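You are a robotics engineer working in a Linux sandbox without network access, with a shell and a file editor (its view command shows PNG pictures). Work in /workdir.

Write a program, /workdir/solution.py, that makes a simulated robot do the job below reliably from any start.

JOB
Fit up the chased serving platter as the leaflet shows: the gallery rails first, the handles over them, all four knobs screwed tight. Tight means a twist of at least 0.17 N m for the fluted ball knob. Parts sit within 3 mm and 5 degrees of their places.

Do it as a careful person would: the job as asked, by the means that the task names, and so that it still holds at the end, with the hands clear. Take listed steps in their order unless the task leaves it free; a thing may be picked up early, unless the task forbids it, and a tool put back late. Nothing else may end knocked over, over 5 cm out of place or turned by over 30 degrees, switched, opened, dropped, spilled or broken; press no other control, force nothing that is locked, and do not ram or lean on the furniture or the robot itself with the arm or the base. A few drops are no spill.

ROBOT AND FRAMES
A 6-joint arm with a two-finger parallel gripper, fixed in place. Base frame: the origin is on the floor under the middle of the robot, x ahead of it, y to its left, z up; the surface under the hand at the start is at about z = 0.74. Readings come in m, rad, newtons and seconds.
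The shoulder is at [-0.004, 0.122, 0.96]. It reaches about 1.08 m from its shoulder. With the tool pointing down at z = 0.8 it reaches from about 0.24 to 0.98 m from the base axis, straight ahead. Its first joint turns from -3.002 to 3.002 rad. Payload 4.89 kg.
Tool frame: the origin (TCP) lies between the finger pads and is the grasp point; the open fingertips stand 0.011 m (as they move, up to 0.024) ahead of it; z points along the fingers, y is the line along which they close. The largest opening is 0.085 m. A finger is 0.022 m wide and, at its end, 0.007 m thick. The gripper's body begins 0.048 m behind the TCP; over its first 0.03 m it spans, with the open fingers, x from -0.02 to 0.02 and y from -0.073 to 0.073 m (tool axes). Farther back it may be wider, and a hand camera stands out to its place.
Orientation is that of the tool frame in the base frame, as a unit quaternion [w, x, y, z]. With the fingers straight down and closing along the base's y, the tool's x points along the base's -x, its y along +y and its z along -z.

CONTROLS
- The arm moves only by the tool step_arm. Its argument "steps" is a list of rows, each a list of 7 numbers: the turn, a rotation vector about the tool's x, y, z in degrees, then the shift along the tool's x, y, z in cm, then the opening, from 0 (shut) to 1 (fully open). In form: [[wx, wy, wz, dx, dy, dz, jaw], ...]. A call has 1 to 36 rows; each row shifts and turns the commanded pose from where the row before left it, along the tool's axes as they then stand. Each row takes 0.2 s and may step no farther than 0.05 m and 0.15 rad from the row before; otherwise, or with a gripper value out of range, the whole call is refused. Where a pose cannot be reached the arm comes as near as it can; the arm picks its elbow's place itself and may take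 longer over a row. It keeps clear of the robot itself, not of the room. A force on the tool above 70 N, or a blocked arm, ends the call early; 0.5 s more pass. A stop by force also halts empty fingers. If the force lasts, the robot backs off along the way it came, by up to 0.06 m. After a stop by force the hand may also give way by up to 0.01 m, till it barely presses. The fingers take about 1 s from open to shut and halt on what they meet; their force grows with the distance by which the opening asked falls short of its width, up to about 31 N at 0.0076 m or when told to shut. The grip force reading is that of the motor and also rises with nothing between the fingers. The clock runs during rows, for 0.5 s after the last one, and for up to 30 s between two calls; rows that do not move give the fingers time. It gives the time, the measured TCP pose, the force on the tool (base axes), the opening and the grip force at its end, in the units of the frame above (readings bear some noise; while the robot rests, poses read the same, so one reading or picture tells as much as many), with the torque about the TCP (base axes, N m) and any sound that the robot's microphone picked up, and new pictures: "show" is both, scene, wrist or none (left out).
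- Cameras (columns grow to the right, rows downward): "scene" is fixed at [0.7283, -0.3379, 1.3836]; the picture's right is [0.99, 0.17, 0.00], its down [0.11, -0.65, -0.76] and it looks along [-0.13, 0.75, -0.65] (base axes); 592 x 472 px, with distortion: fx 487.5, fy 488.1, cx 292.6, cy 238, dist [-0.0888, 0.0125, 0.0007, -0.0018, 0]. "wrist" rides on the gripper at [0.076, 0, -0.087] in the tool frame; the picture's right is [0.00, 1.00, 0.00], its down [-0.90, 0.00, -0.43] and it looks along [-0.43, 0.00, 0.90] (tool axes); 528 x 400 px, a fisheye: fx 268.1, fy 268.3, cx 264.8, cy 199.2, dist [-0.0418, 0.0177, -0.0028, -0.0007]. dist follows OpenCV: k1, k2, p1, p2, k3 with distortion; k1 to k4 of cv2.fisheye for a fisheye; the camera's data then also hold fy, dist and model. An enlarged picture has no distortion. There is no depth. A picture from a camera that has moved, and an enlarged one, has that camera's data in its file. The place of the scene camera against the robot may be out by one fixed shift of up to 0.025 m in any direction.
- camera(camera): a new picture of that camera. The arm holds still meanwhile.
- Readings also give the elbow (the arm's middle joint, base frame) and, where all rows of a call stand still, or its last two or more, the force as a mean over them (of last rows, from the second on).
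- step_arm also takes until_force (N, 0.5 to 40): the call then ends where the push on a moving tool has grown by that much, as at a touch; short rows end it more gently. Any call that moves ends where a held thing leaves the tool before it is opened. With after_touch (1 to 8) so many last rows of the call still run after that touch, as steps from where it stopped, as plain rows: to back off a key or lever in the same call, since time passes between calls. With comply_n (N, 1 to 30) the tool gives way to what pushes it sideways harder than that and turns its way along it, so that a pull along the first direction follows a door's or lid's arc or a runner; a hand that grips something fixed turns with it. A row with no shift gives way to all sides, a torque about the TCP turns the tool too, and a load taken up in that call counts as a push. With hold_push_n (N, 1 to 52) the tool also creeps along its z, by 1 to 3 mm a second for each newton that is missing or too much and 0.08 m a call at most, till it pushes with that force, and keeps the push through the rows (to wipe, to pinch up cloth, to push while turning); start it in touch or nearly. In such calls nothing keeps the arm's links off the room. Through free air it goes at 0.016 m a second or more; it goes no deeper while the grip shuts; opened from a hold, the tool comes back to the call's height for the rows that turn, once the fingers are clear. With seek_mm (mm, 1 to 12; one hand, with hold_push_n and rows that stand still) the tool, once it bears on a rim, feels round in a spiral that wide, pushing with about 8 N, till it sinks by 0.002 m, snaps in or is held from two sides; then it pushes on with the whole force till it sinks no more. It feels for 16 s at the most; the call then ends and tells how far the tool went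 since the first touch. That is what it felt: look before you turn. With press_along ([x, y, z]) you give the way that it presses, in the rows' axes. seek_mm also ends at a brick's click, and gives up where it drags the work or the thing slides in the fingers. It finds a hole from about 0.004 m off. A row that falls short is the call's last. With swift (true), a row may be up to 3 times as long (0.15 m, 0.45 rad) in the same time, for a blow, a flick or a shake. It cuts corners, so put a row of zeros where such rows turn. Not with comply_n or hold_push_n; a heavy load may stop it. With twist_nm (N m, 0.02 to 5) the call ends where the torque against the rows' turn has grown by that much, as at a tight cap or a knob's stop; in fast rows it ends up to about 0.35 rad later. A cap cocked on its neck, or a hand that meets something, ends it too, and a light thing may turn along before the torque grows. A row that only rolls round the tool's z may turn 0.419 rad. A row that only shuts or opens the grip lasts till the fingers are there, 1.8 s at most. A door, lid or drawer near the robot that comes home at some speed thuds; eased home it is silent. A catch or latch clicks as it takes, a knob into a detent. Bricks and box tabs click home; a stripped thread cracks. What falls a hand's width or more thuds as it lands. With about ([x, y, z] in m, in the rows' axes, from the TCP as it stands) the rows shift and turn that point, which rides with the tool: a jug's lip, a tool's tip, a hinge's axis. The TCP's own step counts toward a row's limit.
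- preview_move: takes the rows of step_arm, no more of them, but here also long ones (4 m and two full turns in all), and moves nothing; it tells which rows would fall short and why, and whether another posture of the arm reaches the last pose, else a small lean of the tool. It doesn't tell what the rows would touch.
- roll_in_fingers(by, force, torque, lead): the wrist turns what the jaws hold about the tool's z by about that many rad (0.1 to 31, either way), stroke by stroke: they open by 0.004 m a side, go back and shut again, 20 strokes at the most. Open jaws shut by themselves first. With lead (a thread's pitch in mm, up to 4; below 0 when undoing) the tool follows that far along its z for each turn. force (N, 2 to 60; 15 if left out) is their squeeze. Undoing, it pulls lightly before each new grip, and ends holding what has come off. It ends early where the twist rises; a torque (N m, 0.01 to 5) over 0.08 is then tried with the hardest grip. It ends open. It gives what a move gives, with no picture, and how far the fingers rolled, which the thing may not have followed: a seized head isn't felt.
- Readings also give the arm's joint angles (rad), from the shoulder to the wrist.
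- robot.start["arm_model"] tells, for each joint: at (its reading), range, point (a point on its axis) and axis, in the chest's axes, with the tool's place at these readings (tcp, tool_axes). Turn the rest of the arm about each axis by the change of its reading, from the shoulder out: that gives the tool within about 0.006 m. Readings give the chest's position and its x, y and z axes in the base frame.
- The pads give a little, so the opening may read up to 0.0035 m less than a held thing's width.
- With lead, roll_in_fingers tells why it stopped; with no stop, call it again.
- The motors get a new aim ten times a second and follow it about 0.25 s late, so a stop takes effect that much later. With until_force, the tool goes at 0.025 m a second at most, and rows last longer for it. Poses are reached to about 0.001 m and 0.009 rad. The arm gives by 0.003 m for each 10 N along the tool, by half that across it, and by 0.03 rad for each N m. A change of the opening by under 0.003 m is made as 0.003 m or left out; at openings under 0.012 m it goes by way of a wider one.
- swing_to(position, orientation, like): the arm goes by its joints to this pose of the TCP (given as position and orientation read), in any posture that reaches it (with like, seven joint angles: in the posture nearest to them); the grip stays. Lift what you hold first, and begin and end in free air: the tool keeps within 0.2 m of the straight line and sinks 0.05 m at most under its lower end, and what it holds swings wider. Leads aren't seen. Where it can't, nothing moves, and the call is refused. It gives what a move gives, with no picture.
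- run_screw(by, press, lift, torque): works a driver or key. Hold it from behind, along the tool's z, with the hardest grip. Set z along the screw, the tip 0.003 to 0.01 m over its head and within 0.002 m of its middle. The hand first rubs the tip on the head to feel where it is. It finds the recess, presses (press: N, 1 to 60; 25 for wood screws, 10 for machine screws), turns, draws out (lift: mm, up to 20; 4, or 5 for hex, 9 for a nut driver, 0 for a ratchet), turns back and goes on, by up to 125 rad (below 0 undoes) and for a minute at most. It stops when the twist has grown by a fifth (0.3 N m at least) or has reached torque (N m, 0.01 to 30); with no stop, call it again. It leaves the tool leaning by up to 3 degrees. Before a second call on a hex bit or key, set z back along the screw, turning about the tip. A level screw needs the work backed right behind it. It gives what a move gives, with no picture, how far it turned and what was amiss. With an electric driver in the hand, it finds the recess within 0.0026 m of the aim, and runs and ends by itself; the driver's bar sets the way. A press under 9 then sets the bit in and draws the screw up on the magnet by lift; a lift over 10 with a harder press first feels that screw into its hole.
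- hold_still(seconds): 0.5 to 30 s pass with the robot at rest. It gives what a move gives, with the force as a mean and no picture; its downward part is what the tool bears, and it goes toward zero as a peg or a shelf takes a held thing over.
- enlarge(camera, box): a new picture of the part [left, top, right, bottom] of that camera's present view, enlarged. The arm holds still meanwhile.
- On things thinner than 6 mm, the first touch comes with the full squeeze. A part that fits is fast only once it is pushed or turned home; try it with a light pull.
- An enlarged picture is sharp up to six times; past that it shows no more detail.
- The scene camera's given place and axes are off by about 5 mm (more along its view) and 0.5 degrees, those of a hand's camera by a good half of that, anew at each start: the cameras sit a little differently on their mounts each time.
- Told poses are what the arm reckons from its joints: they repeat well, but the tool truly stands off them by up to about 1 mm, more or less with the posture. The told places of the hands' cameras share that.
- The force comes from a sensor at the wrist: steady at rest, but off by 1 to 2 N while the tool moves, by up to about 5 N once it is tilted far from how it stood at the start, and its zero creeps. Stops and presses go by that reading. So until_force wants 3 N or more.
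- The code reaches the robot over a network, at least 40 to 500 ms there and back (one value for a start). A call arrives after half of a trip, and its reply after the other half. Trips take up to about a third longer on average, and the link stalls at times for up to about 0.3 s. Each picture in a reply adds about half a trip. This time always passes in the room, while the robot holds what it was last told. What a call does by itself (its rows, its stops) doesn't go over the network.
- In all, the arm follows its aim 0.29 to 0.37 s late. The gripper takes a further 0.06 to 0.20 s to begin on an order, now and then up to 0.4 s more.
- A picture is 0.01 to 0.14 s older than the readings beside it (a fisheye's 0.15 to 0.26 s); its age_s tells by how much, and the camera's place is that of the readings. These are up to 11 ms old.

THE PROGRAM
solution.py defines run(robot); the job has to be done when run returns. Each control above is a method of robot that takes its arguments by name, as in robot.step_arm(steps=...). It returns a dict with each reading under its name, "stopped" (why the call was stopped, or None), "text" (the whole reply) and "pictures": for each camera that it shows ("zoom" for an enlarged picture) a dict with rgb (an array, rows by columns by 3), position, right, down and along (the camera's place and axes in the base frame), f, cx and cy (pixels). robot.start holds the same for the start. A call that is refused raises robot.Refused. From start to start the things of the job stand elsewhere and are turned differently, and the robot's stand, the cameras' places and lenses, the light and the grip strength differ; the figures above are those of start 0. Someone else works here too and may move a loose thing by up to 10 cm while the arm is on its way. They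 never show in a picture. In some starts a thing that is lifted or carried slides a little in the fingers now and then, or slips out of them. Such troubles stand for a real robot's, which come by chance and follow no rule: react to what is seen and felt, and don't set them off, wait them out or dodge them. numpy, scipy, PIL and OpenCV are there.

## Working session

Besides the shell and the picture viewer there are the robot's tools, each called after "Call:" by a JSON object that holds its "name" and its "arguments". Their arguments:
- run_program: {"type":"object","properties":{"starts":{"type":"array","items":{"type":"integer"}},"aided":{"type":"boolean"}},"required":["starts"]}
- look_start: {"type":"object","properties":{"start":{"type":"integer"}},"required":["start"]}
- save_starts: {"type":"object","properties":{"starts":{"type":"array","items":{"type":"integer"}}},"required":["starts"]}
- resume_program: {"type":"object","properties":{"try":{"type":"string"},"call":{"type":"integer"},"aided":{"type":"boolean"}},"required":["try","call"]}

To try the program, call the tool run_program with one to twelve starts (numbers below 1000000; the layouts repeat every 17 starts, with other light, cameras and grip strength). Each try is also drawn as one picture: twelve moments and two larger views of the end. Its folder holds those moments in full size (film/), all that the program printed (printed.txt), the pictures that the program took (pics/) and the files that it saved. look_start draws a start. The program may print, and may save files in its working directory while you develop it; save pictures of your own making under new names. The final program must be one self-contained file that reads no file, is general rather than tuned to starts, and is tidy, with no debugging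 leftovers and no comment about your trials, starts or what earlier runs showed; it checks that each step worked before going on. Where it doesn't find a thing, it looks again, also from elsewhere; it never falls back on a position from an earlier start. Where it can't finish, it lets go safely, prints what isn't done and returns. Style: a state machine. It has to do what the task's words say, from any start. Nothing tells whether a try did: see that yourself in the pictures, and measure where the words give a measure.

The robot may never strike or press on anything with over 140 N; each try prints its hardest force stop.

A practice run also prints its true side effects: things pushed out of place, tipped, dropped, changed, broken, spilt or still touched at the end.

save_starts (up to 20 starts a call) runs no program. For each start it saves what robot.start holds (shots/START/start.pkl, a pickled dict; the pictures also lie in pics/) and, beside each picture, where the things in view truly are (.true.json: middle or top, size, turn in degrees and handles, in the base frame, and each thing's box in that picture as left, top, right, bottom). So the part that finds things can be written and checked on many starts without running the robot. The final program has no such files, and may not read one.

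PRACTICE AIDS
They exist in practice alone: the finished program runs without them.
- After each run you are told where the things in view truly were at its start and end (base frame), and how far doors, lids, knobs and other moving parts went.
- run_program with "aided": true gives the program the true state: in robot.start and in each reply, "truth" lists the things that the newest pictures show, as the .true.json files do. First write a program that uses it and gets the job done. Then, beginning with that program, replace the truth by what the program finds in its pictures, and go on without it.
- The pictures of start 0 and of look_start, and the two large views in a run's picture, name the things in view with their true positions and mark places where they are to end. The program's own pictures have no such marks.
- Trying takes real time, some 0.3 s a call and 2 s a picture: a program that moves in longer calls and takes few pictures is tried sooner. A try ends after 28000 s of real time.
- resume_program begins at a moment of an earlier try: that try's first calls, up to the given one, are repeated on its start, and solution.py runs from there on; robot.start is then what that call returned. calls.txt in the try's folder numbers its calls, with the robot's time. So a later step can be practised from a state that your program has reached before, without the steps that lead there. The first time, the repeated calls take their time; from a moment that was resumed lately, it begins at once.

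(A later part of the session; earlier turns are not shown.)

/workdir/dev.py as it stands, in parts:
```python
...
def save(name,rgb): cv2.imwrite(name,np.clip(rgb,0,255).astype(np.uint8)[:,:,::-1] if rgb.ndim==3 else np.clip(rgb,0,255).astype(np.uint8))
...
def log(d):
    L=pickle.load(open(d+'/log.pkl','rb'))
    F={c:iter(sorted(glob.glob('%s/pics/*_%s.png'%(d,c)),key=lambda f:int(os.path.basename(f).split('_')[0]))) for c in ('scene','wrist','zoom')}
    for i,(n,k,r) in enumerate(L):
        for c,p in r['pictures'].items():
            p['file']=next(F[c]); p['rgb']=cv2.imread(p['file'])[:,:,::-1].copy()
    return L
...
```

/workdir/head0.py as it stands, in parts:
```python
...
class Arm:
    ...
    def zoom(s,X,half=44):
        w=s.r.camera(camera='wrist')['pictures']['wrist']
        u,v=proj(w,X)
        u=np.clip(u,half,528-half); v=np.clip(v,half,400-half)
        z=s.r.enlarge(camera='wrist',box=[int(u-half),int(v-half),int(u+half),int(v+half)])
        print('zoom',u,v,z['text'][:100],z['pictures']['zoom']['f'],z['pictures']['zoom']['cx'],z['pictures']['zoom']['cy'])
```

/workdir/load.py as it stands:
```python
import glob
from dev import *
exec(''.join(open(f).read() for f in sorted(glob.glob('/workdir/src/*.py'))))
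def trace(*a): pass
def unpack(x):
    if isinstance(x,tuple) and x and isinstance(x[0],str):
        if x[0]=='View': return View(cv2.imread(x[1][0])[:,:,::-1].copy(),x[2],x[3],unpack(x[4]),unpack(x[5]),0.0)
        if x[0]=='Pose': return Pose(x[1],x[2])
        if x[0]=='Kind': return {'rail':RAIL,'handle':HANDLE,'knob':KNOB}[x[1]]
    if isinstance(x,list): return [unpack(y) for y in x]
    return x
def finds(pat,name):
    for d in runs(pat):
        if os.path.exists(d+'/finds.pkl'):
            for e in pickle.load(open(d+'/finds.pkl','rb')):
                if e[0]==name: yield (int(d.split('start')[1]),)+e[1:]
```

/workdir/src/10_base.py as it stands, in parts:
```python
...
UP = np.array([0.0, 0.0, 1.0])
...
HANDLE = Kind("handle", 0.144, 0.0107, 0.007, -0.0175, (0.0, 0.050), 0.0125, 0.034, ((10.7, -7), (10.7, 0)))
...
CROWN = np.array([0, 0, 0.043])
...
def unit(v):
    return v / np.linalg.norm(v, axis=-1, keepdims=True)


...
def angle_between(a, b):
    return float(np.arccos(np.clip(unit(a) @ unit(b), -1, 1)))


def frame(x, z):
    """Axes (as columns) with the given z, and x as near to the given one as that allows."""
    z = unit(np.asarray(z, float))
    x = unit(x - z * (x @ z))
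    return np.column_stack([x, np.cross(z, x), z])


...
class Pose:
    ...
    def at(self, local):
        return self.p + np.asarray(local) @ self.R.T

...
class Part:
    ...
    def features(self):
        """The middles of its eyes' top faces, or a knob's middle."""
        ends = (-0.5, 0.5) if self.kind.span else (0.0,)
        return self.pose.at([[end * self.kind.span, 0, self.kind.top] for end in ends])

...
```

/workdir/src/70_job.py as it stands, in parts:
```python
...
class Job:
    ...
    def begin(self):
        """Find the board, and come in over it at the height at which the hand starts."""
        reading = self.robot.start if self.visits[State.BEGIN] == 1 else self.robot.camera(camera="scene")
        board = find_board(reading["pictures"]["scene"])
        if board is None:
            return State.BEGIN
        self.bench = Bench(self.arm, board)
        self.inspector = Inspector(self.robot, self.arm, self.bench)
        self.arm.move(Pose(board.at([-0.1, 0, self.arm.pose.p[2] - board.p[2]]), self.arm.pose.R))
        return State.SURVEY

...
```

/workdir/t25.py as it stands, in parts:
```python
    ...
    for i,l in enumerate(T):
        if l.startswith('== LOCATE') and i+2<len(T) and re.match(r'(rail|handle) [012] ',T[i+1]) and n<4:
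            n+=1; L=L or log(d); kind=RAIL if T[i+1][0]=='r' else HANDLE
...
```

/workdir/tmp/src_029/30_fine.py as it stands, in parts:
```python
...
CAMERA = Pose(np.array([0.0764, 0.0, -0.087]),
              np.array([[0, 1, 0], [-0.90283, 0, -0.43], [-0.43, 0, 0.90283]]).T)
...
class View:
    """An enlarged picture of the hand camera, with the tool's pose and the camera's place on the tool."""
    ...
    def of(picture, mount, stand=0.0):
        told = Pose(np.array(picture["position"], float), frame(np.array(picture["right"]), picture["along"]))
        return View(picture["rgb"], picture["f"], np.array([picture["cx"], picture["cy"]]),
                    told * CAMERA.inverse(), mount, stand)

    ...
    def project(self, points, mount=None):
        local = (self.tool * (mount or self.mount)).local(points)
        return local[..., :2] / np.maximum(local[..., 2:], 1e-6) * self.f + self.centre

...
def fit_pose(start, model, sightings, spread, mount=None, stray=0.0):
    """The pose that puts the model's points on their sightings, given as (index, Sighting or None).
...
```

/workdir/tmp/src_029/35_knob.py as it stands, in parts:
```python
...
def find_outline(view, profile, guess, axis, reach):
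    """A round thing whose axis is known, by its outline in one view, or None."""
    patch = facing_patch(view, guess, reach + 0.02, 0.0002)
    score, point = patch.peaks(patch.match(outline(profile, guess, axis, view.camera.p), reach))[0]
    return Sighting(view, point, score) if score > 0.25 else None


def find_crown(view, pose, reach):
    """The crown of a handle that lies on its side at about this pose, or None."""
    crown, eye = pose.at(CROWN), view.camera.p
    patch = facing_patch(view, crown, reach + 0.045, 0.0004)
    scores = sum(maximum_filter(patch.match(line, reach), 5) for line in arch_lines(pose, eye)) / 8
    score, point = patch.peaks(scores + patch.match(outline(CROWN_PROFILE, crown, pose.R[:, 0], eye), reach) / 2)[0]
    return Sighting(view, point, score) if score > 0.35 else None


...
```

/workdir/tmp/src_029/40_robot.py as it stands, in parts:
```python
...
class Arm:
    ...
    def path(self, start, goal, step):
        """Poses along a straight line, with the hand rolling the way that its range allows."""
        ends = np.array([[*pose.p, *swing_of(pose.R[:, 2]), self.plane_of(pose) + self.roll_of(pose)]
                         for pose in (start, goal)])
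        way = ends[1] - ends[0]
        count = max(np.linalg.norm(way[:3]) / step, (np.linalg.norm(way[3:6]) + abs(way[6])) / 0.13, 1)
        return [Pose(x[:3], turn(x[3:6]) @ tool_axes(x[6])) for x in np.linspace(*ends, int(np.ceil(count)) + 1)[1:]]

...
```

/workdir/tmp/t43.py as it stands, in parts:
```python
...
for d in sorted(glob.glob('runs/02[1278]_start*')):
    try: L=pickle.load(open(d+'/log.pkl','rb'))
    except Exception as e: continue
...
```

Call:
{"name": "run_program", "arguments": {"starts": [616,620,622,624,625,626,627,628,629,630], "aided": true}}

```text
start 616: the program ran to its end; ended at 1668 s after 897 calls; force stops 0; side effects: none; picture: runs/038_start616/film.png
truly, at the start (base frame, m): chased serving platter middle [0.665, 0.428, 0.775], turned -47.0 degrees; pierced gallery rail middle [0.542, 0.566, 0.759], turned -147.0 degrees; arched scroll handle middle [0.473, 0.605, 0.775], turned -47.0 degrees; pierced gallery rail middle [0.896, 0.354, 0.759], turned -45.0 degrees; arched scroll handle middle [0.917, 0.163, 0.775], turned 41.0 degrees; fluted ball knob middle [0.477, 0.681, 0.762], turned 140.0 degrees; fluted ball knob middle [0.39, 0.691, 0.762], turned -64.0 degrees; fluted ball knob middle [0.774, 0.239, 0.762], turned 101.0 degrees; fluted ball knob middle [0.65, 0.245, 0.762], turned 13.0 degrees
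truly, at the end (base frame, m): chased serving platter middle [0.665, 0.428, 0.775], turned -47.0 degrees; pierced gallery rail middle [0.613, 0.38, 0.773], turned 133.0 degrees; arched scroll handle middle [0.749, 0.339, 0.807], turned -47.0 degrees; pierced gallery rail middle [0.718, 0.478, 0.773], turned -47.0 degrees; arched scroll handle middle [0.739, 0.401, 0.777], turned -33.0 degrees; fluted ball knob middle [0.477, 0.681, 0.762], turned 140.0 degrees; fluted ball knob middle [0.39, 0.691, 0.762], turned -64.0 degrees; fluted ball knob middle [0.774, 0.239, 0.762], turned 101.0 degrees; fluted ball knob middle [0.65, 0.245, 0.762], turned 13.0 degrees; green felt board middle [0.65, 0.415, 0.745], turned -47.0 degrees
Not fitted: 1 x handle, 4 x knob
Last trouble: dropped on purpose

start 620: the program ran to its end; ended at 1498 s after 832 calls; force stops 0; side effects: none; picture: runs/038_start620/film.png
truly, at the start (base frame, m): chased serving platter middle [0.582, -0.388, 0.775], turned 21.0 degrees; pierced gallery rail middle [0.677, -0.192, 0.759], turned -49.0 degrees; arched scroll handle middle [0.726, -0.15, 0.775], turned -139.0 degrees; pierced gallery rail middle [0.334, -0.431, 0.759], turned 130.0 degrees; arched scroll handle middle [0.236, -0.526, 0.775], turned 140.0 degrees; fluted ball knob middle [0.554, -0.117, 0.762], turned 92.0 degrees; fluted ball knob middle [0.571, -0.185, 0.762], turned -41.0 degrees; fluted ball knob middle [0.38, -0.283, 0.762], turned -46.0 degrees; fluted ball knob middle [0.347, -0.653, 0.762], turned 108.0 degrees; green felt board middle [0.529, -0.32, 0.745], turned -139.0 degrees; leaflet middle [0.748, -0.626, 0.873], turned -144.0 degrees
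truly, at the end (base frame, m): chased serving platter middle [0.582, -0.388, 0.775], turned 21.0 degrees; pierced gallery rail middle [0.608, -0.456, 0.773], turned 21.0 degrees; arched scroll handle middle [0.469, -0.433, 0.807], turned -159.0 degrees; pierced gallery rail middle [0.556, -0.321, 0.773], turned -159.0 degrees; arched scroll handle middle [0.56, -0.429, 0.777], turned 40.0 degrees; fluted ball knob middle [0.554, -0.117, 0.762], turned 92.0 degrees; fluted ball knob middle [0.571, -0.185, 0.762], turned -41.0 degrees; fluted ball knob middle [0.38, -0.283, 0.762], turned -46.0 degrees; fluted ball knob middle [0.347, -0.653, 0.762], turned 108.0 degrees; green felt board middle [0.529, -0.32, 0.745], turned -139.0 degrees
Not fitted: 1 x handle, 4 x knob
Last trouble: dropped on purpose

start 622: the program ran to its end; ended at 2426 s after 1098 calls; force stops 0; side effects: none; picture: runs/038_start622/film.png
truly, at the start (base frame, m): chased serving platter middle [0.646, 0.389, 0.77], turned 50.0 degrees; pierced gallery rail middle [0.384, 0.286, 0.749], turned -39.0 degrees; arched scroll handle middle [0.356, 0.564, 0.775], turned -43.0 degrees; pierced gallery rail middle [0.703, 0.265, 0.759], turned 47.0 degrees; arched scroll handle middle [0.735, 0.208, 0.775], turned -43.0 degrees; fluted ball knob middle [0.232, 0.602, 0.762], turned -34.0 degrees; fluted ball knob middle [0.514, 0.51, 0.762], turned -85.0 degrees; fluted ball knob middle [0.729, 0.047, 0.762], turned 88.0 degrees; fluted ball knob middle [0.669, 0.102, 0.762], turned 100.0 degrees; green felt board middle [0.545, 0.386, 0.745], turned -43.0 degrees
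truly, at the end (base frame, m): chased serving platter middle [0.647, 0.389, 0.77], turned 51.0 degrees; pierced gallery rail middle [0.592, 0.435, 0.768], turned 51.0 degrees; arched scroll handle middle [0.57, 0.296, 0.807], turned -129.0 degrees; pierced gallery rail middle [0.703, 0.343, 0.768], turned -129.0 degrees; arched scroll handle middle [0.647, 0.335, 0.774], turned 75.0 degrees; fluted ball knob middle [0.232, 0.602, 0.762], turned -34.0 degrees; fluted ball knob middle [0.514, 0.51, 0.762], turned -85.0 degrees; fluted ball knob middle [0.729, 0.047, 0.762], turned 88.0 degrees; fluted ball knob middle [0.669, 0.102, 0.762], turned 100.0 degrees; green felt board middle [0.545, 0.386, 0.745], turned -43.0 degrees
Not fitted: 1 x handle, 4 x knob
Last trouble: a part slipped out of the fingers

start 624: the program ran to its end; ended at 1701 s after 953 calls; force stops 0; side effects: none; picture: runs/038_start624/film.png
truly, at the start (base frame, m): chased serving platter middle [0.612, 0.515, 0.775], turned -23.0 degrees; pierced gallery rail middle [0.42, 0.598, 0.759], turned 45.0 degrees; arched scroll handle middle [0.344, 0.61, 0.775], turned 149.0 degrees; pierced gallery rail middle [0.546, 0.272, 0.759], turned -65.0 degrees; arched scroll handle middle [0.862, 0.348, 0.775], turned 104.0 degrees; fluted ball knob middle [0.433, 0.774, 0.762], turned -125.0 degrees; fluted ball knob middle [0.38, 0.483, 0.762], turned -126.0 degrees; fluted ball knob middle [0.797, 0.208, 0.762], turned -128.0 degrees; fluted ball knob middle [0.865, 0.211, 0.754], turned -70.0 degrees; green felt board middle [0.558, 0.46, 0.745], turned -45.0 degrees
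truly, at the end (base frame, m): chased serving platter middle [0.611, 0.514, 0.775], turned -23.0 degrees; pierced gallery rail middle [0.639, 0.58, 0.773], turned -23.0 degrees; arched scroll handle middle [0.635, 0.518, 0.776], turned -47.0 degrees; pierced gallery rail middle [0.582, 0.448, 0.773], turned -23.0 degrees; arched scroll handle middle [0.498, 0.562, 0.807], turned 157.0 degrees; fluted ball knob middle [0.433, 0.774, 0.762], turned -125.0 degrees; fluted ball knob middle [0.38, 0.483, 0.762], turned -126.0 degrees; fluted ball knob middle [0.797, 0.208, 0.762], turned -128.0 degrees; fluted ball knob middle [0.865, 0.211, 0.754], turned -69.0 degrees; green felt board middle [0.558, 0.46, 0.745], turned -45.0 degrees
Not fitted: 1 x handle, 4 x knob
Last trouble: dropped on purpose

start 625: the program ran to its end; ended at 1794 s after 979 calls; force stops 0; side effects: none; picture: runs/038_start625/film.png
truly, at the start (base frame, m): chased serving platter middle [0.583, 0.377, 0.775], turned 113.0 degrees; pierced gallery rail middle [0.341, 0.482, 0.759], turned 47.0 degrees; arched scroll handle middle [0.294, 0.526, 0.775], turned -43.0 degrees; pierced gallery rail middle [0.371, 0.268, 0.759], turned 121.0 degrees; arched scroll handle middle [0.577, 0.086, 0.775], turned -159.0 degrees; fluted ball knob middle [0.145, 0.488, 0.762], turned 70.0 degrees; fluted ball knob middle [0.278, 0.641, 0.762], turned -52.0 degrees; fluted ball knob middle [0.861, 0.103, 0.752], turned 40.0 degrees; fluted ball knob middle [0.72, 0.026, 0.752], turned 76.0 degrees; green felt board middle [0.483, 0.348, 0.745], turned -43.0 degrees
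truly, at the end (base frame, m): chased serving platter middle [0.583, 0.377, 0.775], turned 113.0 degrees; pierced gallery rail middle [0.649, 0.405, 0.773], turned 112.0 degrees; arched scroll handle middle [0.63, 0.265, 0.807], turned -67.0 degrees; pierced gallery rail middle [0.516, 0.349, 0.773], turned 113.0 degrees; arched scroll handle middle [0.581, 0.428, 0.776], turned -56.0 degrees; fluted ball knob middle [0.145, 0.488, 0.762], turned 70.0 degrees; fluted ball knob middle [0.278, 0.641, 0.762], turned -52.0 degrees; fluted ball knob middle [0.861, 0.103, 0.752], turned 40.0 degrees; fluted ball knob middle [0.72, 0.026, 0.752], turned 76.0 degrees; green felt board middle [0.483, 0.348, 0.745], turned -43.0 degrees
Not fitted: 1 x handle, 4 x knob
Last trouble: dropped on purpose

start 626: the program ran to its end; ended at 572 s after 326 calls; force stops 0; side effects: none; picture: runs/038_start626/film.png
truly, at the start (base frame, m): chased serving platter middle [0.599, 0.513, 0.775], turned -134.0 degrees; pierced gallery rail middle [0.502, 0.657, 0.759], turned 45.0 degrees; arched scroll handle middle [0.325, 0.702, 0.775], turned 177.0 degrees; pierced gallery rail middle [0.518, 0.33, 0.759], turned 125.0 degrees; arched scroll handle middle [0.873, 0.31, 0.775], turned -55.0 degrees; fluted ball knob middle [0.426, 0.805, 0.762], turned -157.0 degrees; fluted ball knob middle [0.378, 0.517, 0.762], turned -19.0 degrees; fluted ball knob middle [0.621, 0.357, 0.762], turned -178.0 degrees; fluted ball knob middle [0.827, 0.183, 0.752], turned 113.0 degrees
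truly, at the end (base frame, m): chased serving platter middle [0.599, 0.512, 0.775], turned -134.0 degrees; pierced gallery rail middle [0.547, 0.562, 0.773], turned 46.0 degrees; arched scroll handle middle [0.684, 0.601, 0.807], turned 46.0 degrees; pierced gallery rail middle [0.651, 0.462, 0.773], turned -134.0 degrees; arched scroll handle middle [0.515, 0.424, 0.807], turned -134.0 degrees; fluted ball knob middle [0.426, 0.805, 0.762], turned -157.0 degrees; fluted ball knob middle [0.378, 0.517, 0.762], turned -19.0 degrees; fluted ball knob middle [0.62, 0.353, 0.762], turned -180.0 degrees; fluted ball knob middle [0.827, 0.183, 0.752], turned 113.0 degrees; green felt board middle [0.574, 0.487, 0.745], turned -48.0 degrees
Not fitted: 4 x knob
Last trouble: dropped on purpose

start 627: the program ran to its end; ended at 1463 s after 833 calls; force stops 0; side effects: none; picture: runs/038_start627/film.png
truly, at the start (base frame, m): chased serving platter middle [0.664, 0.306, 0.775], turned -24.0 degrees; pierced gallery rail middle [0.481, 0.394, 0.759], turned 42.0 degrees; arched scroll handle middle [0.363, 0.469, 0.775], turned 43.0 degrees; pierced gallery rail middle [0.726, 0.095, 0.759], turned 42.0 degrees; arched scroll handle middle [0.747, -0.072, 0.775], turned 51.0 degrees; fluted ball knob middle [0.471, 0.552, 0.762], turned -67.0 degrees; fluted ball knob middle [0.423, 0.252, 0.762], turned -65.0 degrees; fluted ball knob middle [0.621, 0.05, 0.762], turned -45.0 degrees; fluted ball knob middle [0.981, -0.01, 0.752], turned 83.0 degrees; green felt board middle [0.611, 0.248, 0.745], turned -48.0 degrees
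truly, at the end (base frame, m): chased serving platter middle [0.664, 0.307, 0.775], turned -24.0 degrees; pierced gallery rail middle [0.695, 0.372, 0.773], turned -24.0 degrees; arched scroll handle middle [0.553, 0.357, 0.807], turned -24.0 degrees; pierced gallery rail middle [0.635, 0.241, 0.773], turned -25.0 degrees; arched scroll handle middle [0.657, 0.204, 0.781], turned 65.0 degrees; fluted ball knob middle [0.471, 0.552, 0.762], turned -67.0 degrees; fluted ball knob middle [0.423, 0.252, 0.762], turned -65.0 degrees; fluted ball knob middle [0.621, 0.05, 0.762], turned -45.0 degrees; fluted ball knob middle [0.981, -0.01, 0.752], turned 83.0 degrees; green felt board middle [0.611, 0.248, 0.745], turned -48.0 degrees
Not fitted: 1 x handle, 4 x knob
Last trouble: dropped on purpose

start 628: the program ran to its end; ended at 1013 s after 554 calls; force stops 0; side effects: none; picture: runs/038_start628/film.png
truly, at the start (base frame, m): chased serving platter middle [0.632, 0.519, 0.775], turned 77.0 degrees; pierced gallery rail middle [0.473, 0.6, 0.759], turned 47.0 degrees; arched scroll handle middle [0.393, 0.677, 0.775], turned 114.0 degrees; pierced gallery rail middle [0.834, 0.392, 0.759], turned -134.0 degrees; arched scroll handle middle [0.795, 0.296, 0.775], turned -43.0 degrees; fluted ball knob middle [0.32, 0.576, 0.762], turned -20.0 degrees; fluted ball knob middle [0.429, 0.812, 0.762], turned -159.0 degrees; fluted ball knob middle [0.925, 0.281, 0.762], turned -6.0 degrees; fluted ball knob middle [0.784, 0.151, 0.762], turned -138.0 degrees
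truly, at the end (base frame, m): chased serving platter middle [0.632, 0.519, 0.775], turned 77.0 degrees; pierced gallery rail middle [0.702, 0.502, 0.773], turned 77.0 degrees; arched scroll handle middle [0.605, 0.4, 0.807], turned 77.0 degrees; pierced gallery rail middle [0.562, 0.536, 0.773], turned -103.0 degrees; arched scroll handle middle [0.659, 0.638, 0.807], turned -103.0 degrees; fluted ball knob middle [0.32, 0.576, 0.762], turned -20.0 degrees; fluted ball knob middle [0.429, 0.812, 0.762], turned -159.0 degrees; fluted ball knob middle [0.925, 0.281, 0.762], turned -6.0 degrees; fluted ball knob middle [0.784, 0.151, 0.762], turned -138.0 degrees; green felt board middle [0.605, 0.474, 0.745], turned -43.0 degrees
Not fitted: 4 x knob
Last trouble: dropped on purpose

start 629: the program ran to its end; ended at 1994 s after 1050 calls; force stops 0; side effects: none; picture: runs/038_start629/film.png
truly, at the start (base frame, m): chased serving platter middle [0.643, 0.383, 0.77], turned 36.0 degrees; pierced gallery rail middle [0.506, 0.436, 0.759], turned 43.0 degrees; arched scroll handle middle [0.462, 0.483, 0.775], turned -47.0 degrees; pierced gallery rail middle [0.63, 0.09, 0.759], turned 135.0 degrees; arched scroll handle middle [0.864, 0.148, 0.775], turned -27.0 degrees; fluted ball knob middle [0.289, 0.574, 0.752], turned 3.0 degrees; fluted ball knob middle [0.441, 0.609, 0.762], turned 59.0 degrees; fluted ball knob middle [0.769, 0.182, 0.762], turned -48.0 degrees; fluted ball knob middle [0.736, 0.113, 0.762], turned -36.0 degrees; green felt board middle [0.639, 0.293, 0.745], turned -47.0 degrees
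truly, at the end (base frame, m): chased serving platter middle [0.637, 0.379, 0.77], turned 35.0 degrees; pierced gallery rail middle [0.678, 0.32, 0.768], turned 35.0 degrees; arched scroll handle middle [0.538, 0.311, 0.807], turned -146.0 degrees; pierced gallery rail middle [0.597, 0.438, 0.768], turned -145.0 degrees; arched scroll handle middle [0.759, 0.364, 0.778], turned -47.0 degrees; fluted ball knob middle [0.289, 0.574, 0.752], turned 3.0 degrees; fluted ball knob middle [0.441, 0.609, 0.762], turned 59.0 degrees; fluted ball knob middle [0.769, 0.182, 0.762], turned -48.0 degrees; fluted ball knob middle [0.736, 0.113, 0.762], turned -36.0 degrees; green felt board middle [0.639, 0.293, 0.745], turned -47.0 degrees
Not fitted: 1 x handle, 4 x knob
Last trouble: the fingers missed the handle

start 630: the program ran to its end; ended at 1552 s after 746 calls; force stops 0; side effects: none; picture: runs/038_start630/film.png
truly, at the start (base frame, m): chased serving platter middle [0.628, 0.409, 0.77], turned -145.0 degrees; pierced gallery rail middle [0.45, 0.481, 0.759], turned 43.0 degrees; arched scroll handle middle [0.405, 0.528, 0.775], turned -47.0 degrees; pierced gallery rail middle [0.7, 0.178, 0.759], turned -146.0 degrees; arched scroll handle middle [0.79, -0.006, 0.765], turned -47.0 degrees; fluted ball knob middle [0.373, 0.653, 0.762], turned -175.0 degrees; fluted ball knob middle [0.378, 0.353, 0.762], turned -150.0 degrees; fluted ball knob middle [0.845, 0.277, 0.762], turned 66.0 degrees; fluted ball knob middle [0.593, 0.156, 0.762], turned 126.0 degrees
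truly, at the end (base frame, m): chased serving platter middle [0.628, 0.409, 0.77], turned -145.0 degrees; pierced gallery rail middle [0.586, 0.467, 0.768], turned 36.0 degrees; arched scroll handle middle [0.728, 0.48, 0.797], turned -145.0 degrees; pierced gallery rail middle [0.67, 0.35, 0.768], turned -145.0 degrees; arched scroll handle middle [0.529, 0.339, 0.807], turned -145.0 degrees; fluted ball knob middle [0.373, 0.653, 0.762], turned -175.0 degrees; fluted ball knob middle [0.378, 0.353, 0.762], turned -150.0 degrees; fluted ball knob middle [0.845, 0.277, 0.762], turned 66.0 degrees; fluted ball knob middle [0.593, 0.156, 0.762], turned 126.0 degrees; green felt board middle [0.583, 0.338, 0.745], turned -47.0 degrees
Not fitted: 4 x knob
Last trouble: a part slipped out of the fingers
```

```bash
cd /workdir; for s in 616 620 622 624 625 627 629; do echo "--- $s"; tac runs/038_start$s/trace.txt | awk '{print} /^DROP/{exit}' | tac | grep -E "^(DROP|on plate|lying|grip|TROUBLE|touched)" | sed -E 's/ +/ /g' | cut -c1-165 | head -7; done
```

```text
--- 616
DROP handle [-125.0, -31.0, 46.0] now [[-71, -35, -22]]
TROUBLE dropped on purpose [0.7604 0.4002 0.8942]
on plate [('r', 0.53, True, [0.616, 0.38]), ('r', 0.46, True, [0.707, 0.512]), ('h', 0.56, True, [0.749, 0.383])]
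lying handle 1 [None, 0.36] [0.7575 0.3915 0.7616] [-0.63 0.77 -0.11] [6.06 4.44 1.2 ]
lying handle 0 [None, None] [0.7533 0.3792 0.7799] [-0.54 0.83 -0.11] [ 4.16 -3.65 -1.47]
grip 0.0124 21.1 [-1.0, 0.6, 0.5] [-0.01 -0.32 49.37] True 0
on plate [('r', 0.51, True, [0.615, 0.381]), ('r', 0.43, True, [0.688, 0.514]), ('h', 0.59, True, [0.75, 0.382])]
--- 620
DROP handle [-87.0, -50.0, 45.0] now [[-35, -30, -23]]
TROUBLE dropped on purpose [ 0.5196 -0.4648 0.8932]
on plate [('r', 0.52, True, [0.555, -0.324]), ('r', 0.44, True, [0.637, -0.449]), ('h', 0.63, True, [0.538, -0.437])]
lying handle 1 [0.37, None] [ 0.5395 -0.4364 0.7812] [ 0.94 0.33 -0.11] [ 1.76 1.01 -0.15]
grip 0.0124 25.7 [0.4, -0.1, 0.7] [-0.39 0.82 50.27] True 0
lying handle 0 [None, None] [ 0.5356 -0.4384 0.7604] [ 0.97 0.23 -0.11] [0. 0. 0.]
on plate [('r', 0.52, True, [0.559, -0.323]), ('r', 0.43, True, [0.677, -0.432]), ('h', 0.6, True, [0.537, -0.437])]
--- 622
DROP handle [-89.0, -60.0, 47.0] now [[-42, -34, -22]]
TROUBLE dropped on purpose [0.6308 0.292 0.8945]
on plate [('r', 0.43, True, [0.716, 0.345]), ('h', 0.61, True, [0.633, 0.316])]
lying handle 1 [0.39, None] [0.6324 0.3156 0.7815] [ 0.54 0.83 -0.11] [-0.12 -0.88 0.11]
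grip 0.0126 36.6 [-0.3, 0.2, -0.5] [ 0.36 0.59 48.85] True 0
TROUBLE a part slipped out of the fingers [0.4243 0.4962 0.8932]
on plate [('r', 0.46, False, [0.7, 0.341]), ('r', 0.44, True, [0.588, 0.453]), ('h', 0.56, True, [0.633, 0.314])]
--- 624
DROP handle [26.0, -1.0, 46.0] now [[-22, -14, -23]]
TROUBLE dropped on purpose [0.6481 0.5263 0.8944]
on plate [('h', 0.53, False, [0.495, 0.562]), ('r', 0.52, True, [0.581, 0.45]), ('r', 0.45, True, [0.642, 0.594]), ('h', 0.62, True, [0.61, 0.531])]
lying handle 1 [0.37, None] [0.613 0.5298 0.7724] [ 0.87 -0.48 -0.11] [ 3.12 -0.78 -9.02]
on plate [('h', 0.52, False, [0.495, 0.562]), ('r', 0.52, True, [0.581, 0.45]), ('r', 0.45, True, [0.653, 0.575]), ('h', 0.62, True, [0.61, 0.53])]
lying handle 1 [0.37, None] [0.6126 0.5294 0.7732] [ 0.87 -0.48 -0.11] [ 2.73 -0.76 -8.19]
lying handle 0 [None, None] [0.613 0.5287 0.7604] [ 0.9 -0.42 -0.11] [0. 0. 0.]
--- 625
DROP handle [8.0, -7.0, 46.0] now [[48, -18, -23]]
TROUBLE dropped on purpose [0.5935 0.4465 0.8971]
on plate [('h', 0.45, False, [0.632, 0.26]), ('r', 0.49, True, [0.516, 0.356]), ('h', 0.58, True, [0.586, 0.404])]
lying handle 2 [0.38, 0.35] [0.5863 0.4031 0.7753] [-0.22 0.97 -0.11] [-0.16 -1.28 -6.03]
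on plate [('r', 0.5, True, [0.518, 0.351]), ('h', 0.57, True, [0.587, 0.403])]
lying handle 1 [0.4, None] [0.5857 0.4036 0.7811] [-0.22 0.97 -0.11] [-1.32 0.52 -0.28]
lying handle 1 [None, 0.36] [0.5849 0.4022 0.7758] [-0.19 0.98 -0.11] [-1.83 -0.41 15.45]
--- 627
DROP handle [-68.0, 127.0, 46.0] now [[-35, 97, -18]]
TROUBLE dropped on purpose [0.6556 0.2267 0.8951]
on plate [('r', 0.47, True, [0.652, 0.236]), ('r', 0.45, True, [0.687, 0.391]), ('h', 0.69, True, [0.665, 0.18])]
lying handle 1 [0.38, None] [0.6647 0.1801 0.7757] [-0.21 0.97 -0.11] [ 0.13 0.54 -5.66]
grip 0.0125 26.7 [1.9, 0.7, 0.8] [ 0.77 0.06 48.85] True 0
lying handle 2 [0.39, 0.38] [0.6645 0.1804 0.7757] [-0.24 0.96 -0.11] [-5.52 4.65 15.28]
on plate [('h', 0.58, False, [0.552, 0.359]), ('r', 0.48, True, [0.702, 0.386]), ('r', 0.45, True, [0.636, 0.245]), ('h', 0.62, True, [0.661, 0.179])]
--- 629
DROP handle [-51.0, 85.0, 53.0] now [[-95, 77, -12]]
TROUBLE dropped on purpose [0.7449 0.3941 0.8938]
on plate [('h', 0.48, False, [0.546, 0.308]), ('r', 0.44, True, [0.611, 0.464]), ('h', 0.47, True, [0.745, 0.361])]
lying handle 1 [0.42, None] [0.7496 0.3571 0.7823] [ 0.64 0.76 -0.11] [-0.76 2.64 21.9 ]
lying handle 2 [0.38, 0.43] [0.7472 0.3604 0.782 ] [ 0.74 0.66 -0.11] [ 2. -1.04 0.58]
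on plate [('h', 0.53, False, [0.545, 0.308]), ('r', 0.43, True, [0.605, 0.453]), ('h', 0.53, True, [0.747, 0.359])]
lying handle 2 [0.37, 0.45] [0.7466 0.3607 0.7833] [ 0.74 0.66 -0.11] [-0.01 1.96 1.95]
```

```bash
cd /workdir; cat > t39.py <<'E'
"""dataset of lying-handle LOCATEs: guess, views, truth (from the logs)"""
from load import *
import re
out=[]
for d in sorted(glob.glob('runs/0[23]*_start*')):
    if not (os.path.exists(d+'/trace.txt') and os.path.exists(d+'/log.pkl') and len(glob.glob(d+'/pics/*zoom.png'))>10): continue
    T=open(d+'/trace.txt').read().splitlines()
    if not any(l.startswith('lying handle') for l in T): continue
    try: L=log(d)
    except StopIteration: continue
    seen=[]
    for i,l in enumerate(T):
        if l.startswith('== LOCATE'): a=int(l.split()[-1])
        if l.startswith('lying handle'):
            v=[np.array(x.split(),float) for x in re.findall(r'\[([-\d\. e]+)\]',l[l.index(']')+1:])]
            p=v[0]-v[2]/1e3; up=unit(v[1])
            b=[int(x.split()[-1]) for x in T[i:] if x.startswith('==')]; b=b[0] if b else len(L)
            E=[r for n,k,r in L[a:b] if n=='enlarge']
            if len(E)!=6: continue
            tr=[t for r in E for t in (r.get('truth') or []) if 'handle' in t['name']]
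            tr=sorted(tr,key=lambda t:np.linalg.norm(np.array(t['centre'])-p-0.025*up))[:1]
            if any(np.linalg.norm(p-q)<0.004 for q in seen): continue
            seen.append(p)
            out.append(dict(d=d,a=a,p=p,up=up,pics=[{k:x for k,x in r['pictures']['zoom'].items()} for r in E],truth=tr and tr[0],line=l))
            print(d[5:],a,l[13:34],p.round(3),up.round(2),tr and (tr[0]['centre'],tr[0]['yaw'],tr[0]['tilt']))
pickle.dump(out,open('tmp/lying_handles.pkl','wb')); print(len(out))
E
python3 t39.py | cut -c1-170
```

```text
027_start500 233 2 [0.56, 0.58] [0.908 [0.909 0.23  0.76 ] [-0.75  0.65 -0.11] ([0.89, 0.246, 0.758], 126.0, 95)
027_start500 295 2 [0.55, 0.56] [0.431 [0.432 0.525 0.76 ] [ 0.66 -0.75 -0.11] ([0.447, 0.508, 0.759], 130.0, 97)
027_start500 383 2 [0.58, 0.59] [0.425 [0.426 0.493 0.76 ] [ 0.75 -0.65 -0.11] ([0.443, 0.478, 0.759], 140.0, 97)
028_start521 247 2 [0.56, 0.57] [0.438 [0.438 0.698 0.76 ] [-0.67  0.74 -0.11] ([0.422, 0.717, 0.759], 132.0, 97)
032_start613 282 2 [0.59, 0.59] [0.420 [0.42  0.511 0.76 ] [ 0.68 -0.72 -0.11] ([0.436, 0.496, 0.759], 132.0, 97)
032_start614 245 2 [0.44, 0.43] [0.521 [0.521 0.366 0.76 ] [ 0.1   0.99 -0.11] ([0.525, 0.391, 0.762], 104.0, 104)
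032_start615 339 2 [0.46, 0.51] [0.631 [0.63  0.244 0.76 ] [-0.06  0.99 -0.11] ([0.627, 0.265, 0.778], 29.0, 83)
032_start620 259 0 [None, None] [ 0.53 [ 0.534 -0.448  0.76 ] [ 0.93  0.36 -0.11] ([0.551, -0.437, 0.777], 42.0, 108)
032_start620 397 0 [None, None] [ 0.52 [ 0.525 -0.447  0.76 ] [ 0.97  0.23 -0.11] ([0.551, -0.437, 0.777], 42.0, 108)
038_start616 249 1 [None, 0.36] [0.757 [0.751 0.387 0.76 ] [-0.63  0.77 -0.11] ([0.739, 0.401, 0.777], -33.0, 107)
038_start616 259 0 [None, None] [0.753 [0.749 0.383 0.781] [-0.54  0.83 -0.11] ([0.739, 0.401, 0.777], -33.0, 107)
038_start616 363 1 [None, 0.37] [0.756 [0.754 0.382 0.76 ] [-0.63  0.77 -0.11] ([0.739, 0.401, 0.777], -33.0, 107)
038_start616 481 1 [None, 0.36] [0.750 [0.753 0.378 0.76 ] [-0.51  0.85 -0.11] ([0.739, 0.401, 0.777], -33.0, 107)
038_start620 193 1 [0.37, None] [ 0.53 [ 0.538 -0.437  0.781] [ 0.94  0.33 -0.11] ([0.56, -0.429, 0.777], 40.0, 107)
038_start620 242 0 [None, None] [ 0.53 [ 0.536 -0.438  0.76 ] [ 0.97  0.23 -0.11] ([0.56, -0.429, 0.777], 40.0, 107)
038_start620 294 0 [None, None] [ 0.54 [ 0.544 -0.439  0.76 ] [ 0.93  0.36 -0.11] ([0.56, -0.429, 0.777], 40.0, 107)
038_start622 318 1 [0.39, None] [0.632 [0.633 0.316 0.781] [ 0.54  0.83 -0.11] ([0.646, 0.336, 0.774], 74.0, 110)
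038_start622 404 1 [0.35, None] [0.637 [0.635 0.315 0.76 ] [ 0.54  0.83 -0.11] ([0.646, 0.336, 0.774], 74.0, 110)
038_start622 540 1 [0.39, None] [0.634 [0.635 0.312 0.781] [ 0.48  0.87 -0.11] ([0.647, 0.335, 0.774], 75.0, 110)
038_start624 193 2 [0.48, 0.39] [0.592 [0.593 0.387 0.781] [-0.54  0.83 -0.11] ([0.58, 0.407, 0.771], -11.0, 102)
038_start624 217 2 [0.46, 0.49] [0.634 [0.633 0.296 0.753] [-0.09  0.99 -0.11] ([0.633, 0.345, 0.759], -89.0, 97)
038_start624 337 1 [0.37, None] [0.613 [0.61  0.531 0.781] [ 0.87 -0.48 -0.11] ([0.635, 0.518, 0.776], -47.0, 106)
038_start624 403 0 [None, None] [0.613 [0.613 0.529 0.76 ] [ 0.9  -0.42 -0.11] ([0.635, 0.518, 0.776], -47.0, 106)
038_start625 280 2 [0.51, 0.52] [0.604 [0.604 0.163 0.76 ] [-0.6  -0.79 -0.11] ([0.59, 0.144, 0.759], 56.0, 97)
038_start625 363 2 [0.38, 0.35] [0.586 [0.586 0.404 0.781] [-0.22  0.97 -0.11] ([0.581, 0.428, 0.776], -56.0, 106)
038_start625 429 1 [None, 0.36] [0.584 [0.587 0.403 0.76 ] [-0.19  0.98 -0.11] ([0.581, 0.428, 0.776], -56.0, 106)
038_start627 193 1 [0.38, None] [0.664 [0.665 0.18  0.781] [-0.21  0.97 -0.11] ([0.657, 0.204, 0.781], 66.0, 76)
038_start627 243 2 [0.39, 0.38] [0.664 [0.67  0.176 0.76 ] [-0.24  0.96 -0.11] ([0.657, 0.204, 0.781], 65.0, 77)
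038_start627 295 0 [None, None] [0.657 [0.658 0.181 0.76 ] [-0.17  0.98 -0.11] ([0.657, 0.204, 0.781], 65.0, 77)
038_start627 413 1 [0.44, None] [0.662 [0.662 0.183 0.76 ] [-0.24  0.96 -0.11] ([0.657, 0.204, 0.781], 65.0, 77)
038_start628 423 2 [0.44, 0.48] [0.688 [0.685 0.578 0.781] [ 0.05  0.99 -0.11] ([0.688, 0.603, 0.777], 103.0, 108)
038_start628 448 1 [0.46, 0.44] [0.443 [0.45  0.674 0.756] [-0.73  0.68 -0.11] ([0.427, 0.697, 0.759], 132.0, 97)
038_start628 490 2 [0.54, 0.56] [0.443 [0.443 0.68  0.76 ] [-0.68  0.73 -0.11] ([0.427, 0.697, 0.759], 132.0, 97)
038_start629 193 2 [0.43, 0.41] [0.578 [0.579 0.353 0.781] [ 0.59  0.8  -0.11] ([0.594, 0.374, 0.773], 37.0, 108)
038_start629 358 1 [0.42, None] [0.749 [0.75  0.354 0.76 ] [ 0.64  0.76 -0.11] ([0.766, 0.376, 0.779], -46.0, 89)
038_start629 368 2 [0.38, 0.43] [0.747 [0.745 0.361 0.781] [ 0.74  0.66 -0.11] ([0.766, 0.376, 0.779], -46.0, 89)
038_start629 628 1 [0.35, 0.44] [0.737 [0.74  0.355 0.76 ] [ 0.86  0.49 -0.11] ([0.759, 0.364, 0.778], -47.0, 91)
038_start629 638 2 [0.44, 0.36] [0.738 [0.735 0.352 0.781] [ 0.81  0.58 -0.11] ([0.759, 0.364, 0.778], -47.0, 91)
038_start629 694 2 [0.43, 0.42] [0.738 [0.741 0.347 0.76 ] [ 0.83  0.55 -0.11] ([0.759, 0.364, 0.778], -47.0, 91)
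038_start630 432 2 [0.39, 0.45] [0.674 [0.678 0.427 0.76 ] [ 0.7   0.7  -0.11] ([0.693, 0.444, 0.768], 63.0, 108)
038_start630 495 2 [0.4, 0.42] [0.6752 [0.672 0.425 0.781] [ 0.7   0.7  -0.11] ([0.694, 0.444, 0.768], 61.0, 108)
038_start630 585 2 [0.47, 0.5] [0.4445 [0.443 0.55  0.754] [-0.66  0.74 -0.11] ([0.429, 0.568, 0.759], 129.0, 97)
42
```

```bash
cd /workdir; sed -n 44,90p src/35_knob.py; cat > t40.py <<'E'
from load import *
from PIL import Image
D=pickle.load(open('tmp/lying_handles.pkl','rb'))
sel=[x for x in D if x['p'][2]>0.77][::2][:6]
M=Image.new('RGB',(6*230,230*len(sel)//2*1+0))
for r,x in enumerate(sel):
    for k,p in enumerate(x['pics'][:3]): M.paste(Image.fromarray(p['rgb']).resize((230,230)),((k+3*(r%2))*230,r//2*230))
M.save('tmp/m.png')
E
python3 t40.py
```

```text
def meet(origins, rays, guess):
    """The point nearest to all rays; along a lone ray, the one nearest to guess."""
    across = [np.eye(3) - np.outer(ray, ray) for ray in rays]
    return np.linalg.solve(sum(across) + 1e-5 * np.eye(3), sum(a @ o for a, o in zip(across, origins)) + 1e-5 * guess)


def rate_knob(patch, middle, axis, reach=0.0):
    """How well a knob fits just there, or for each shift up to reach. Where its foot shows, that counts too."""
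    def rate(line):
        return patch.match(line, reach) if reach else patch.support(line).mean()

    score = rate(outline(KNOB.profile, middle, axis, patch.view.camera.p))
    if axis @ unit(middle - patch.view.camera.p) < 0.3:
        return score
    foot = Pose(middle - KNOB.top * axis, frame(ASKEW, axis))
    rings = sum(rate(circle(foot, radius)) for radius in FOOT_RINGS) / 2
    return score + 0.7 * ((maximum_filter(rings, int(0.003 / patch.step)) if reach else rings) - 0.3)


def find_knob(views, guess, reach):
    """A knob's middle, its axis (foot to top) and the match, from two or more views of it."""
    axes = [heading(yaw) * np.sin(tilt) + UP * np.cos(tilt) for tilt in np.linspace(0, np.pi, 11)
            for yaw in np.linspace(0, 2 * np.pi, 1 + int(18 * np.sin(tilt)), endpoint=False)]
    middle, origins = guess, [view.camera.p for view in views]
    for reach, step in ((reach, 0.0005), (0.0025, 0.00025)):
        patches = [facing_patch(view, middle, reach + 0.017, step) for view in views]
        trials = [[patch.peaks(rate_knob(patch, middle, axis, reach))[0] for patch in patches] for axis in axes]
        ranks = [*np.argsort([-sum(score for score, _ in trial) for trial in trials])[:3], 0]
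        places = [meet(origins, [unit(point - o) for (_, point), o in zip(trials[k], origins)], middle) for k in ranks]
        middle = places[0]
    patches = [facing_patch(view, middle, 0.019, 0.00016) for view in views]

    def refine(start):
        def pose(x):
            return start.nudged([*x[:3] * 0.0004, *x[3:] * 0.08, 0])

        def misfit(x):
            return -np.mean([rate_knob(patch, pose(x).p, pose(x).R[:, 2]) for patch in patches])

        best = minimize(misfit, np.zeros(5), method="Nelder-Mead",
                        options={"initial_simplex": np.vstack([np.zeros(5), np.eye(5)]), "xatol": 0.05, "maxfev": 250})
        return pose(best.x).p, pose(best.x).R[:, 2], -best.fun

    return max((refine(Pose(place, frame(ASKEW, axes[k]))) for k, place in zip(ranks, places)), key=lambda found: found[2])
```

View /workdir/tmp/m.png

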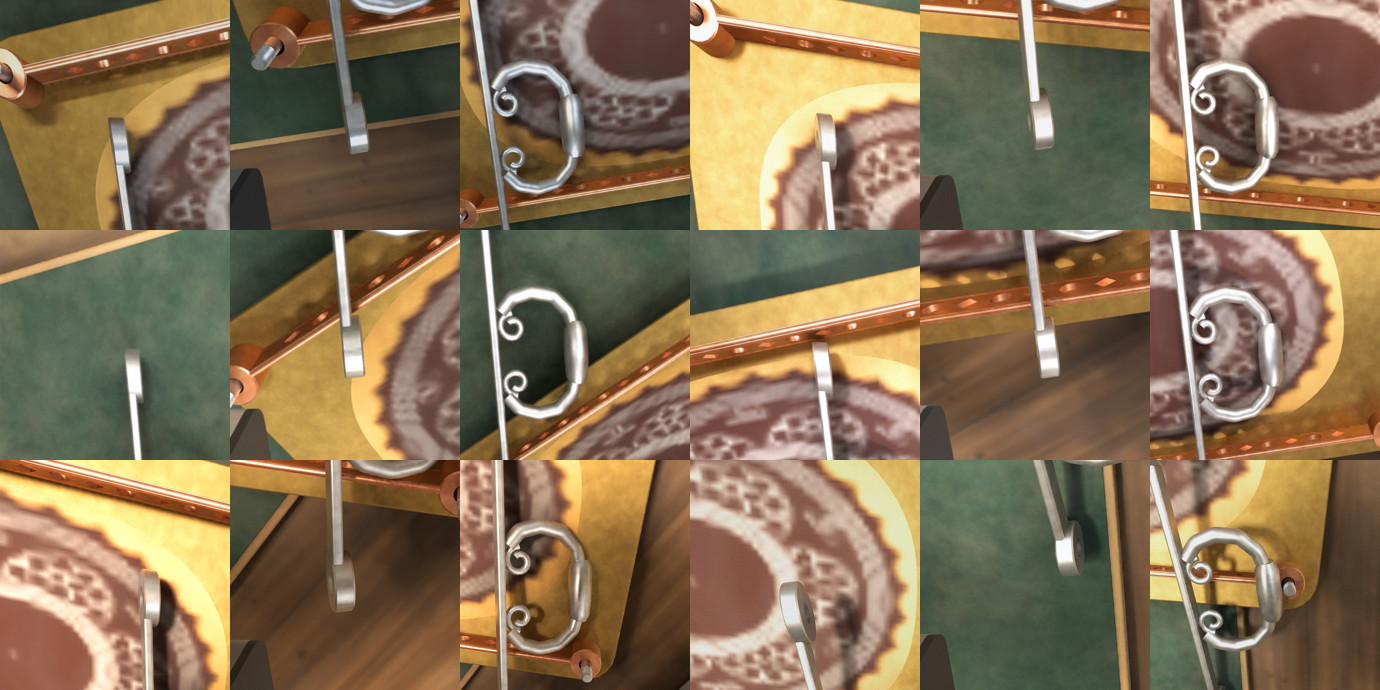

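```bash
cd /workdir; sed -i 's/    return Sighting(view, point, score) if score > 0.35 else None/    return Sighting(view, point, score) if score > 0.25 else None/' src/35_knob.py; cat > t41.py <<'E'
from load import *
from multiprocessing import Pool
D=pickle.load(open('tmp/lying_handles.pkl','rb'))
def fit(guess,views):
    pose, model = guess.pose, np.vstack([guess.model - guess.kind.top/2*UP*0, CROWN])
    for reach in (0.028, 0.008, 0.003):
        seen = [(k, find_crown(view, pose, reach) if k==2 else find_outline(view, guess.kind.profile, pose.at(model[k]), pose.R[:, 2], reach)) for k, view in views]
        pose, _, kept = fit_pose(pose, model, seen, (0.03,0.03,0.02,0.2,0.2,0.2))
    return pose,seen,kept
def one(x):
    cv2.setNumThreads(1)
    up=x['up']; R=frame(np.cross(up,UP),up)
    views=[(k%3,View.of(p,CAMERA)) for k,p in enumerate(x['pics'])]
    for sgn in (1,-1):
        g=Part(HANDLE,Pose(x['p'],frame(sgn*np.cross(up,UP),up)))
        if np.linalg.norm(views[0][1].project(g.features[0])-264)<np.linalg.norm(views[0][1].project(g.features[1])-264): break
    pose,seen,kept=fit(g,views)
    t=x['truth']; c=pose.at([0,0,0.025])
    return f"{x['d'][5:]} {x['a']} kept {len(kept)} {[s and round(s.score,2) for _,s in seen]} err {(1e3*(c-t['centre'])).round().astype(int).tolist()} tilt {np.degrees(angle_between(pose.R[:,2],UP)):.0f}/{t['tilt']} pitch {np.degrees(np.arcsin(pose.R[2,0])):.0f}"
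for l in Pool(2).map(one,D): print(l)
E
python3 t41.py
```

```text
027_start500 233 kept 5 [0.4, 0.26, 0.58, 0.49, 0.48, 0.57] err [3, -1, -6] tilt 91/95 pitch 1
027_start500 295 kept 6 [0.5, 0.55, 0.58, 0.4, 0.4, 0.6] err [3, -3, -3] tilt 93/97 pitch -1
027_start500 383 kept 6 [0.35, 0.39, 0.57, 0.33, 0.42, 0.59] err [3, -2, -3] tilt 94/97 pitch -1
028_start521 247 kept 6 [0.37, 0.3, 0.57, 0.59, 0.56, 0.57] err [4, 1, -4] tilt 94/97 pitch 0
032_start613 282 kept 6 [0.49, 0.49, 0.59, 0.34, 0.4, 0.6] err [-3, -6, 7] tilt 94/97 pitch -0
032_start614 245 kept 3 [0.37, None, 0.49, 0.36, 0.42, 0.49] err [0, 0, -6] tilt 104/104 pitch 9
032_start615 339 kept 6 [0.33, 0.4, 0.57, 0.53, 0.47, 0.52] err [-1, -2, 2] tilt 84/83 pitch 12
032_start620 259 kept 5 [0.29, 0.25, 0.37, 0.29, 0.29, 0.31] err [-1, 0, 6] tilt 100/108 pitch 4
032_start620 397 kept 2 [None, None, 0.31, None, None, 0.35] err [-2, -1, -2] tilt 94/108 pitch 1
038_start616 249 kept 3 [None, None, 0.31, 0.32, None, 0.29] err [-1, 2, -2] tilt 76/107 pitch 17
038_start616 259 kept 6 [0.6, 0.53, 0.44, 0.53, 0.54, 0.41] err [0, 2, -4] tilt 106/107 pitch 6
038_start616 363 kept 6 [0.57, 0.51, 0.44, 0.6, 0.57, 0.44] err [0, 2, -4] tilt 106/107 pitch 7
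038_start616 481 kept 5 [0.35, 0.26, 0.33, 0.35, None, 0.33] err [1, 2, -10] tilt 92/107 pitch -1
038_start620 193 kept 6 [0.38, 0.43, 0.37, 0.31, 0.43, 0.44] err [-2, 1, 3] tilt 105/107 pitch 7
038_start620 242 kept 2 [0.26, 0.3, None, None, None, None] err [-1, -1, -4] tilt 107/107 pitch -22
038_start620 294 kept 3 [None, None, 0.27, None, 0.3, 0.3] err [-1, 1, 2] tilt 78/107 pitch -2
038_start622 318 kept 6 [0.45, 0.47, 0.42, 0.44, 0.37, 0.43] err [0, 0, -2] tilt 108/110 pitch 6
038_start622 404 kept 4 [0.35, None, 0.36, 0.29, 0.27, 0.28] err [0, 2, 3] tilt 98/110 pitch 8
038_start622 540 kept 4 [None, 0.52, 0.39, None, 0.47, 0.27] err [0, 2, 9] tilt 108/110 pitch -2
038_start624 193 kept 6 [0.52, 0.48, 0.56, 0.48, 0.53, 0.52] err [-3, 3, 2] tilt 99/102 pitch 11
038_start624 217 kept 5 [0.62, 0.57, 0.58, 0.56, 0.49, 0.56] err [-1, 3, 0] tilt 95/97 pitch -1
038_start624 337 kept 5 [0.47, 0.51, 0.42, 0.51, 0.55, 0.39] err [-5, 2, 1] tilt 105/106 pitch -6
038_start624 403 kept 5 [0.46, 0.57, 0.41, 0.5, 0.56, 0.4] err [-5, 2, 1] tilt 105/106 pitch -6
038_start625 280 kept 6 [0.53, 0.46, 0.55, 0.34, 0.35, 0.58] err [-2, -4, -1] tilt 94/97 pitch 0
038_start625 363 kept 6 [0.56, 0.57, 0.45, 0.47, 0.57, 0.45] err [2, -4, -1] tilt 105/106 pitch 6
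038_start625 429 kept 6 [0.54, 0.62, 0.44, 0.29, 0.36, 0.46] err [2, -5, -1] tilt 104/106 pitch 6
038_start627 193 kept 0 [None, None, None, None, None, None] err [4, 2, -1] tilt 117/76 pitch -41
038_start627 243 kept 5 [0.3, 0.41, 0.46, 0.32, 0.33, 0.49] err [-2, -1, 0] tilt 77/77 pitch 12
038_start627 295 kept 4 [None, 0.27, 0.49, 0.3, 0.29, 0.46] err [0, 1, -7] tilt 74/77 pitch 18
038_start627 413 kept 0 [None, None, None, None, None, None] err [-5, 3, 3] tilt 112/77 pitch -34
038_start628 423 kept 6 [0.41, 0.5, 0.52, 0.5, 0.65, 0.54] err [0, -1, -3] tilt 107/108 pitch 7
038_start628 448 kept 6 [0.35, 0.38, 0.58, 0.6, 0.61, 0.58] err [0, -1, -3] tilt 94/97 pitch 0
038_start628 490 kept 6 [0.3, 0.3, 0.55, 0.55, 0.58, 0.58] err [0, -1, -3] tilt 95/97 pitch -0
038_start629 193 kept 6 [0.59, 0.53, 0.49, 0.63, 0.58, 0.5] err [0, 1, 3] tilt 107/108 pitch -7
038_start629 358 kept 6 [0.45, 0.38, 0.55, 0.31, 0.31, 0.47] err [0, 1, 2] tilt 90/89 pitch -14
038_start629 368 kept 6 [0.33, 0.42, 0.52, 0.4, 0.54, 0.48] err [0, 0, 3] tilt 89/89 pitch -14
038_start629 628 kept 1 [None, None, None, None, None, 0.28] err [14, 4, -27] tilt 41/91 pitch -11
038_start629 638 kept 6 [0.4, 0.51, 0.52, 0.45, 0.59, 0.49] err [1, 1, 2] tilt 90/91 pitch -14
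038_start629 694 kept 4 [0.32, 0.33, 0.53, None, None, 0.49] err [2, 1, 6] tilt 104/91 pitch -20
038_start630 432 kept 2 [0.34, None, 0.32, None, None, 0.34] err [-8, 0, 6] tilt 90/108 pitch 9
038_start630 495 kept 6 [0.39, 0.52, 0.48, 0.53, 0.54, 0.51] err [-6, 0, 7] tilt 106/108 pitch 5
038_start630 585 kept 6 [0.3, 0.34, 0.54, 0.43, 0.45, 0.57] err [-1, -4, 6] tilt 93/97 pitch 1
```

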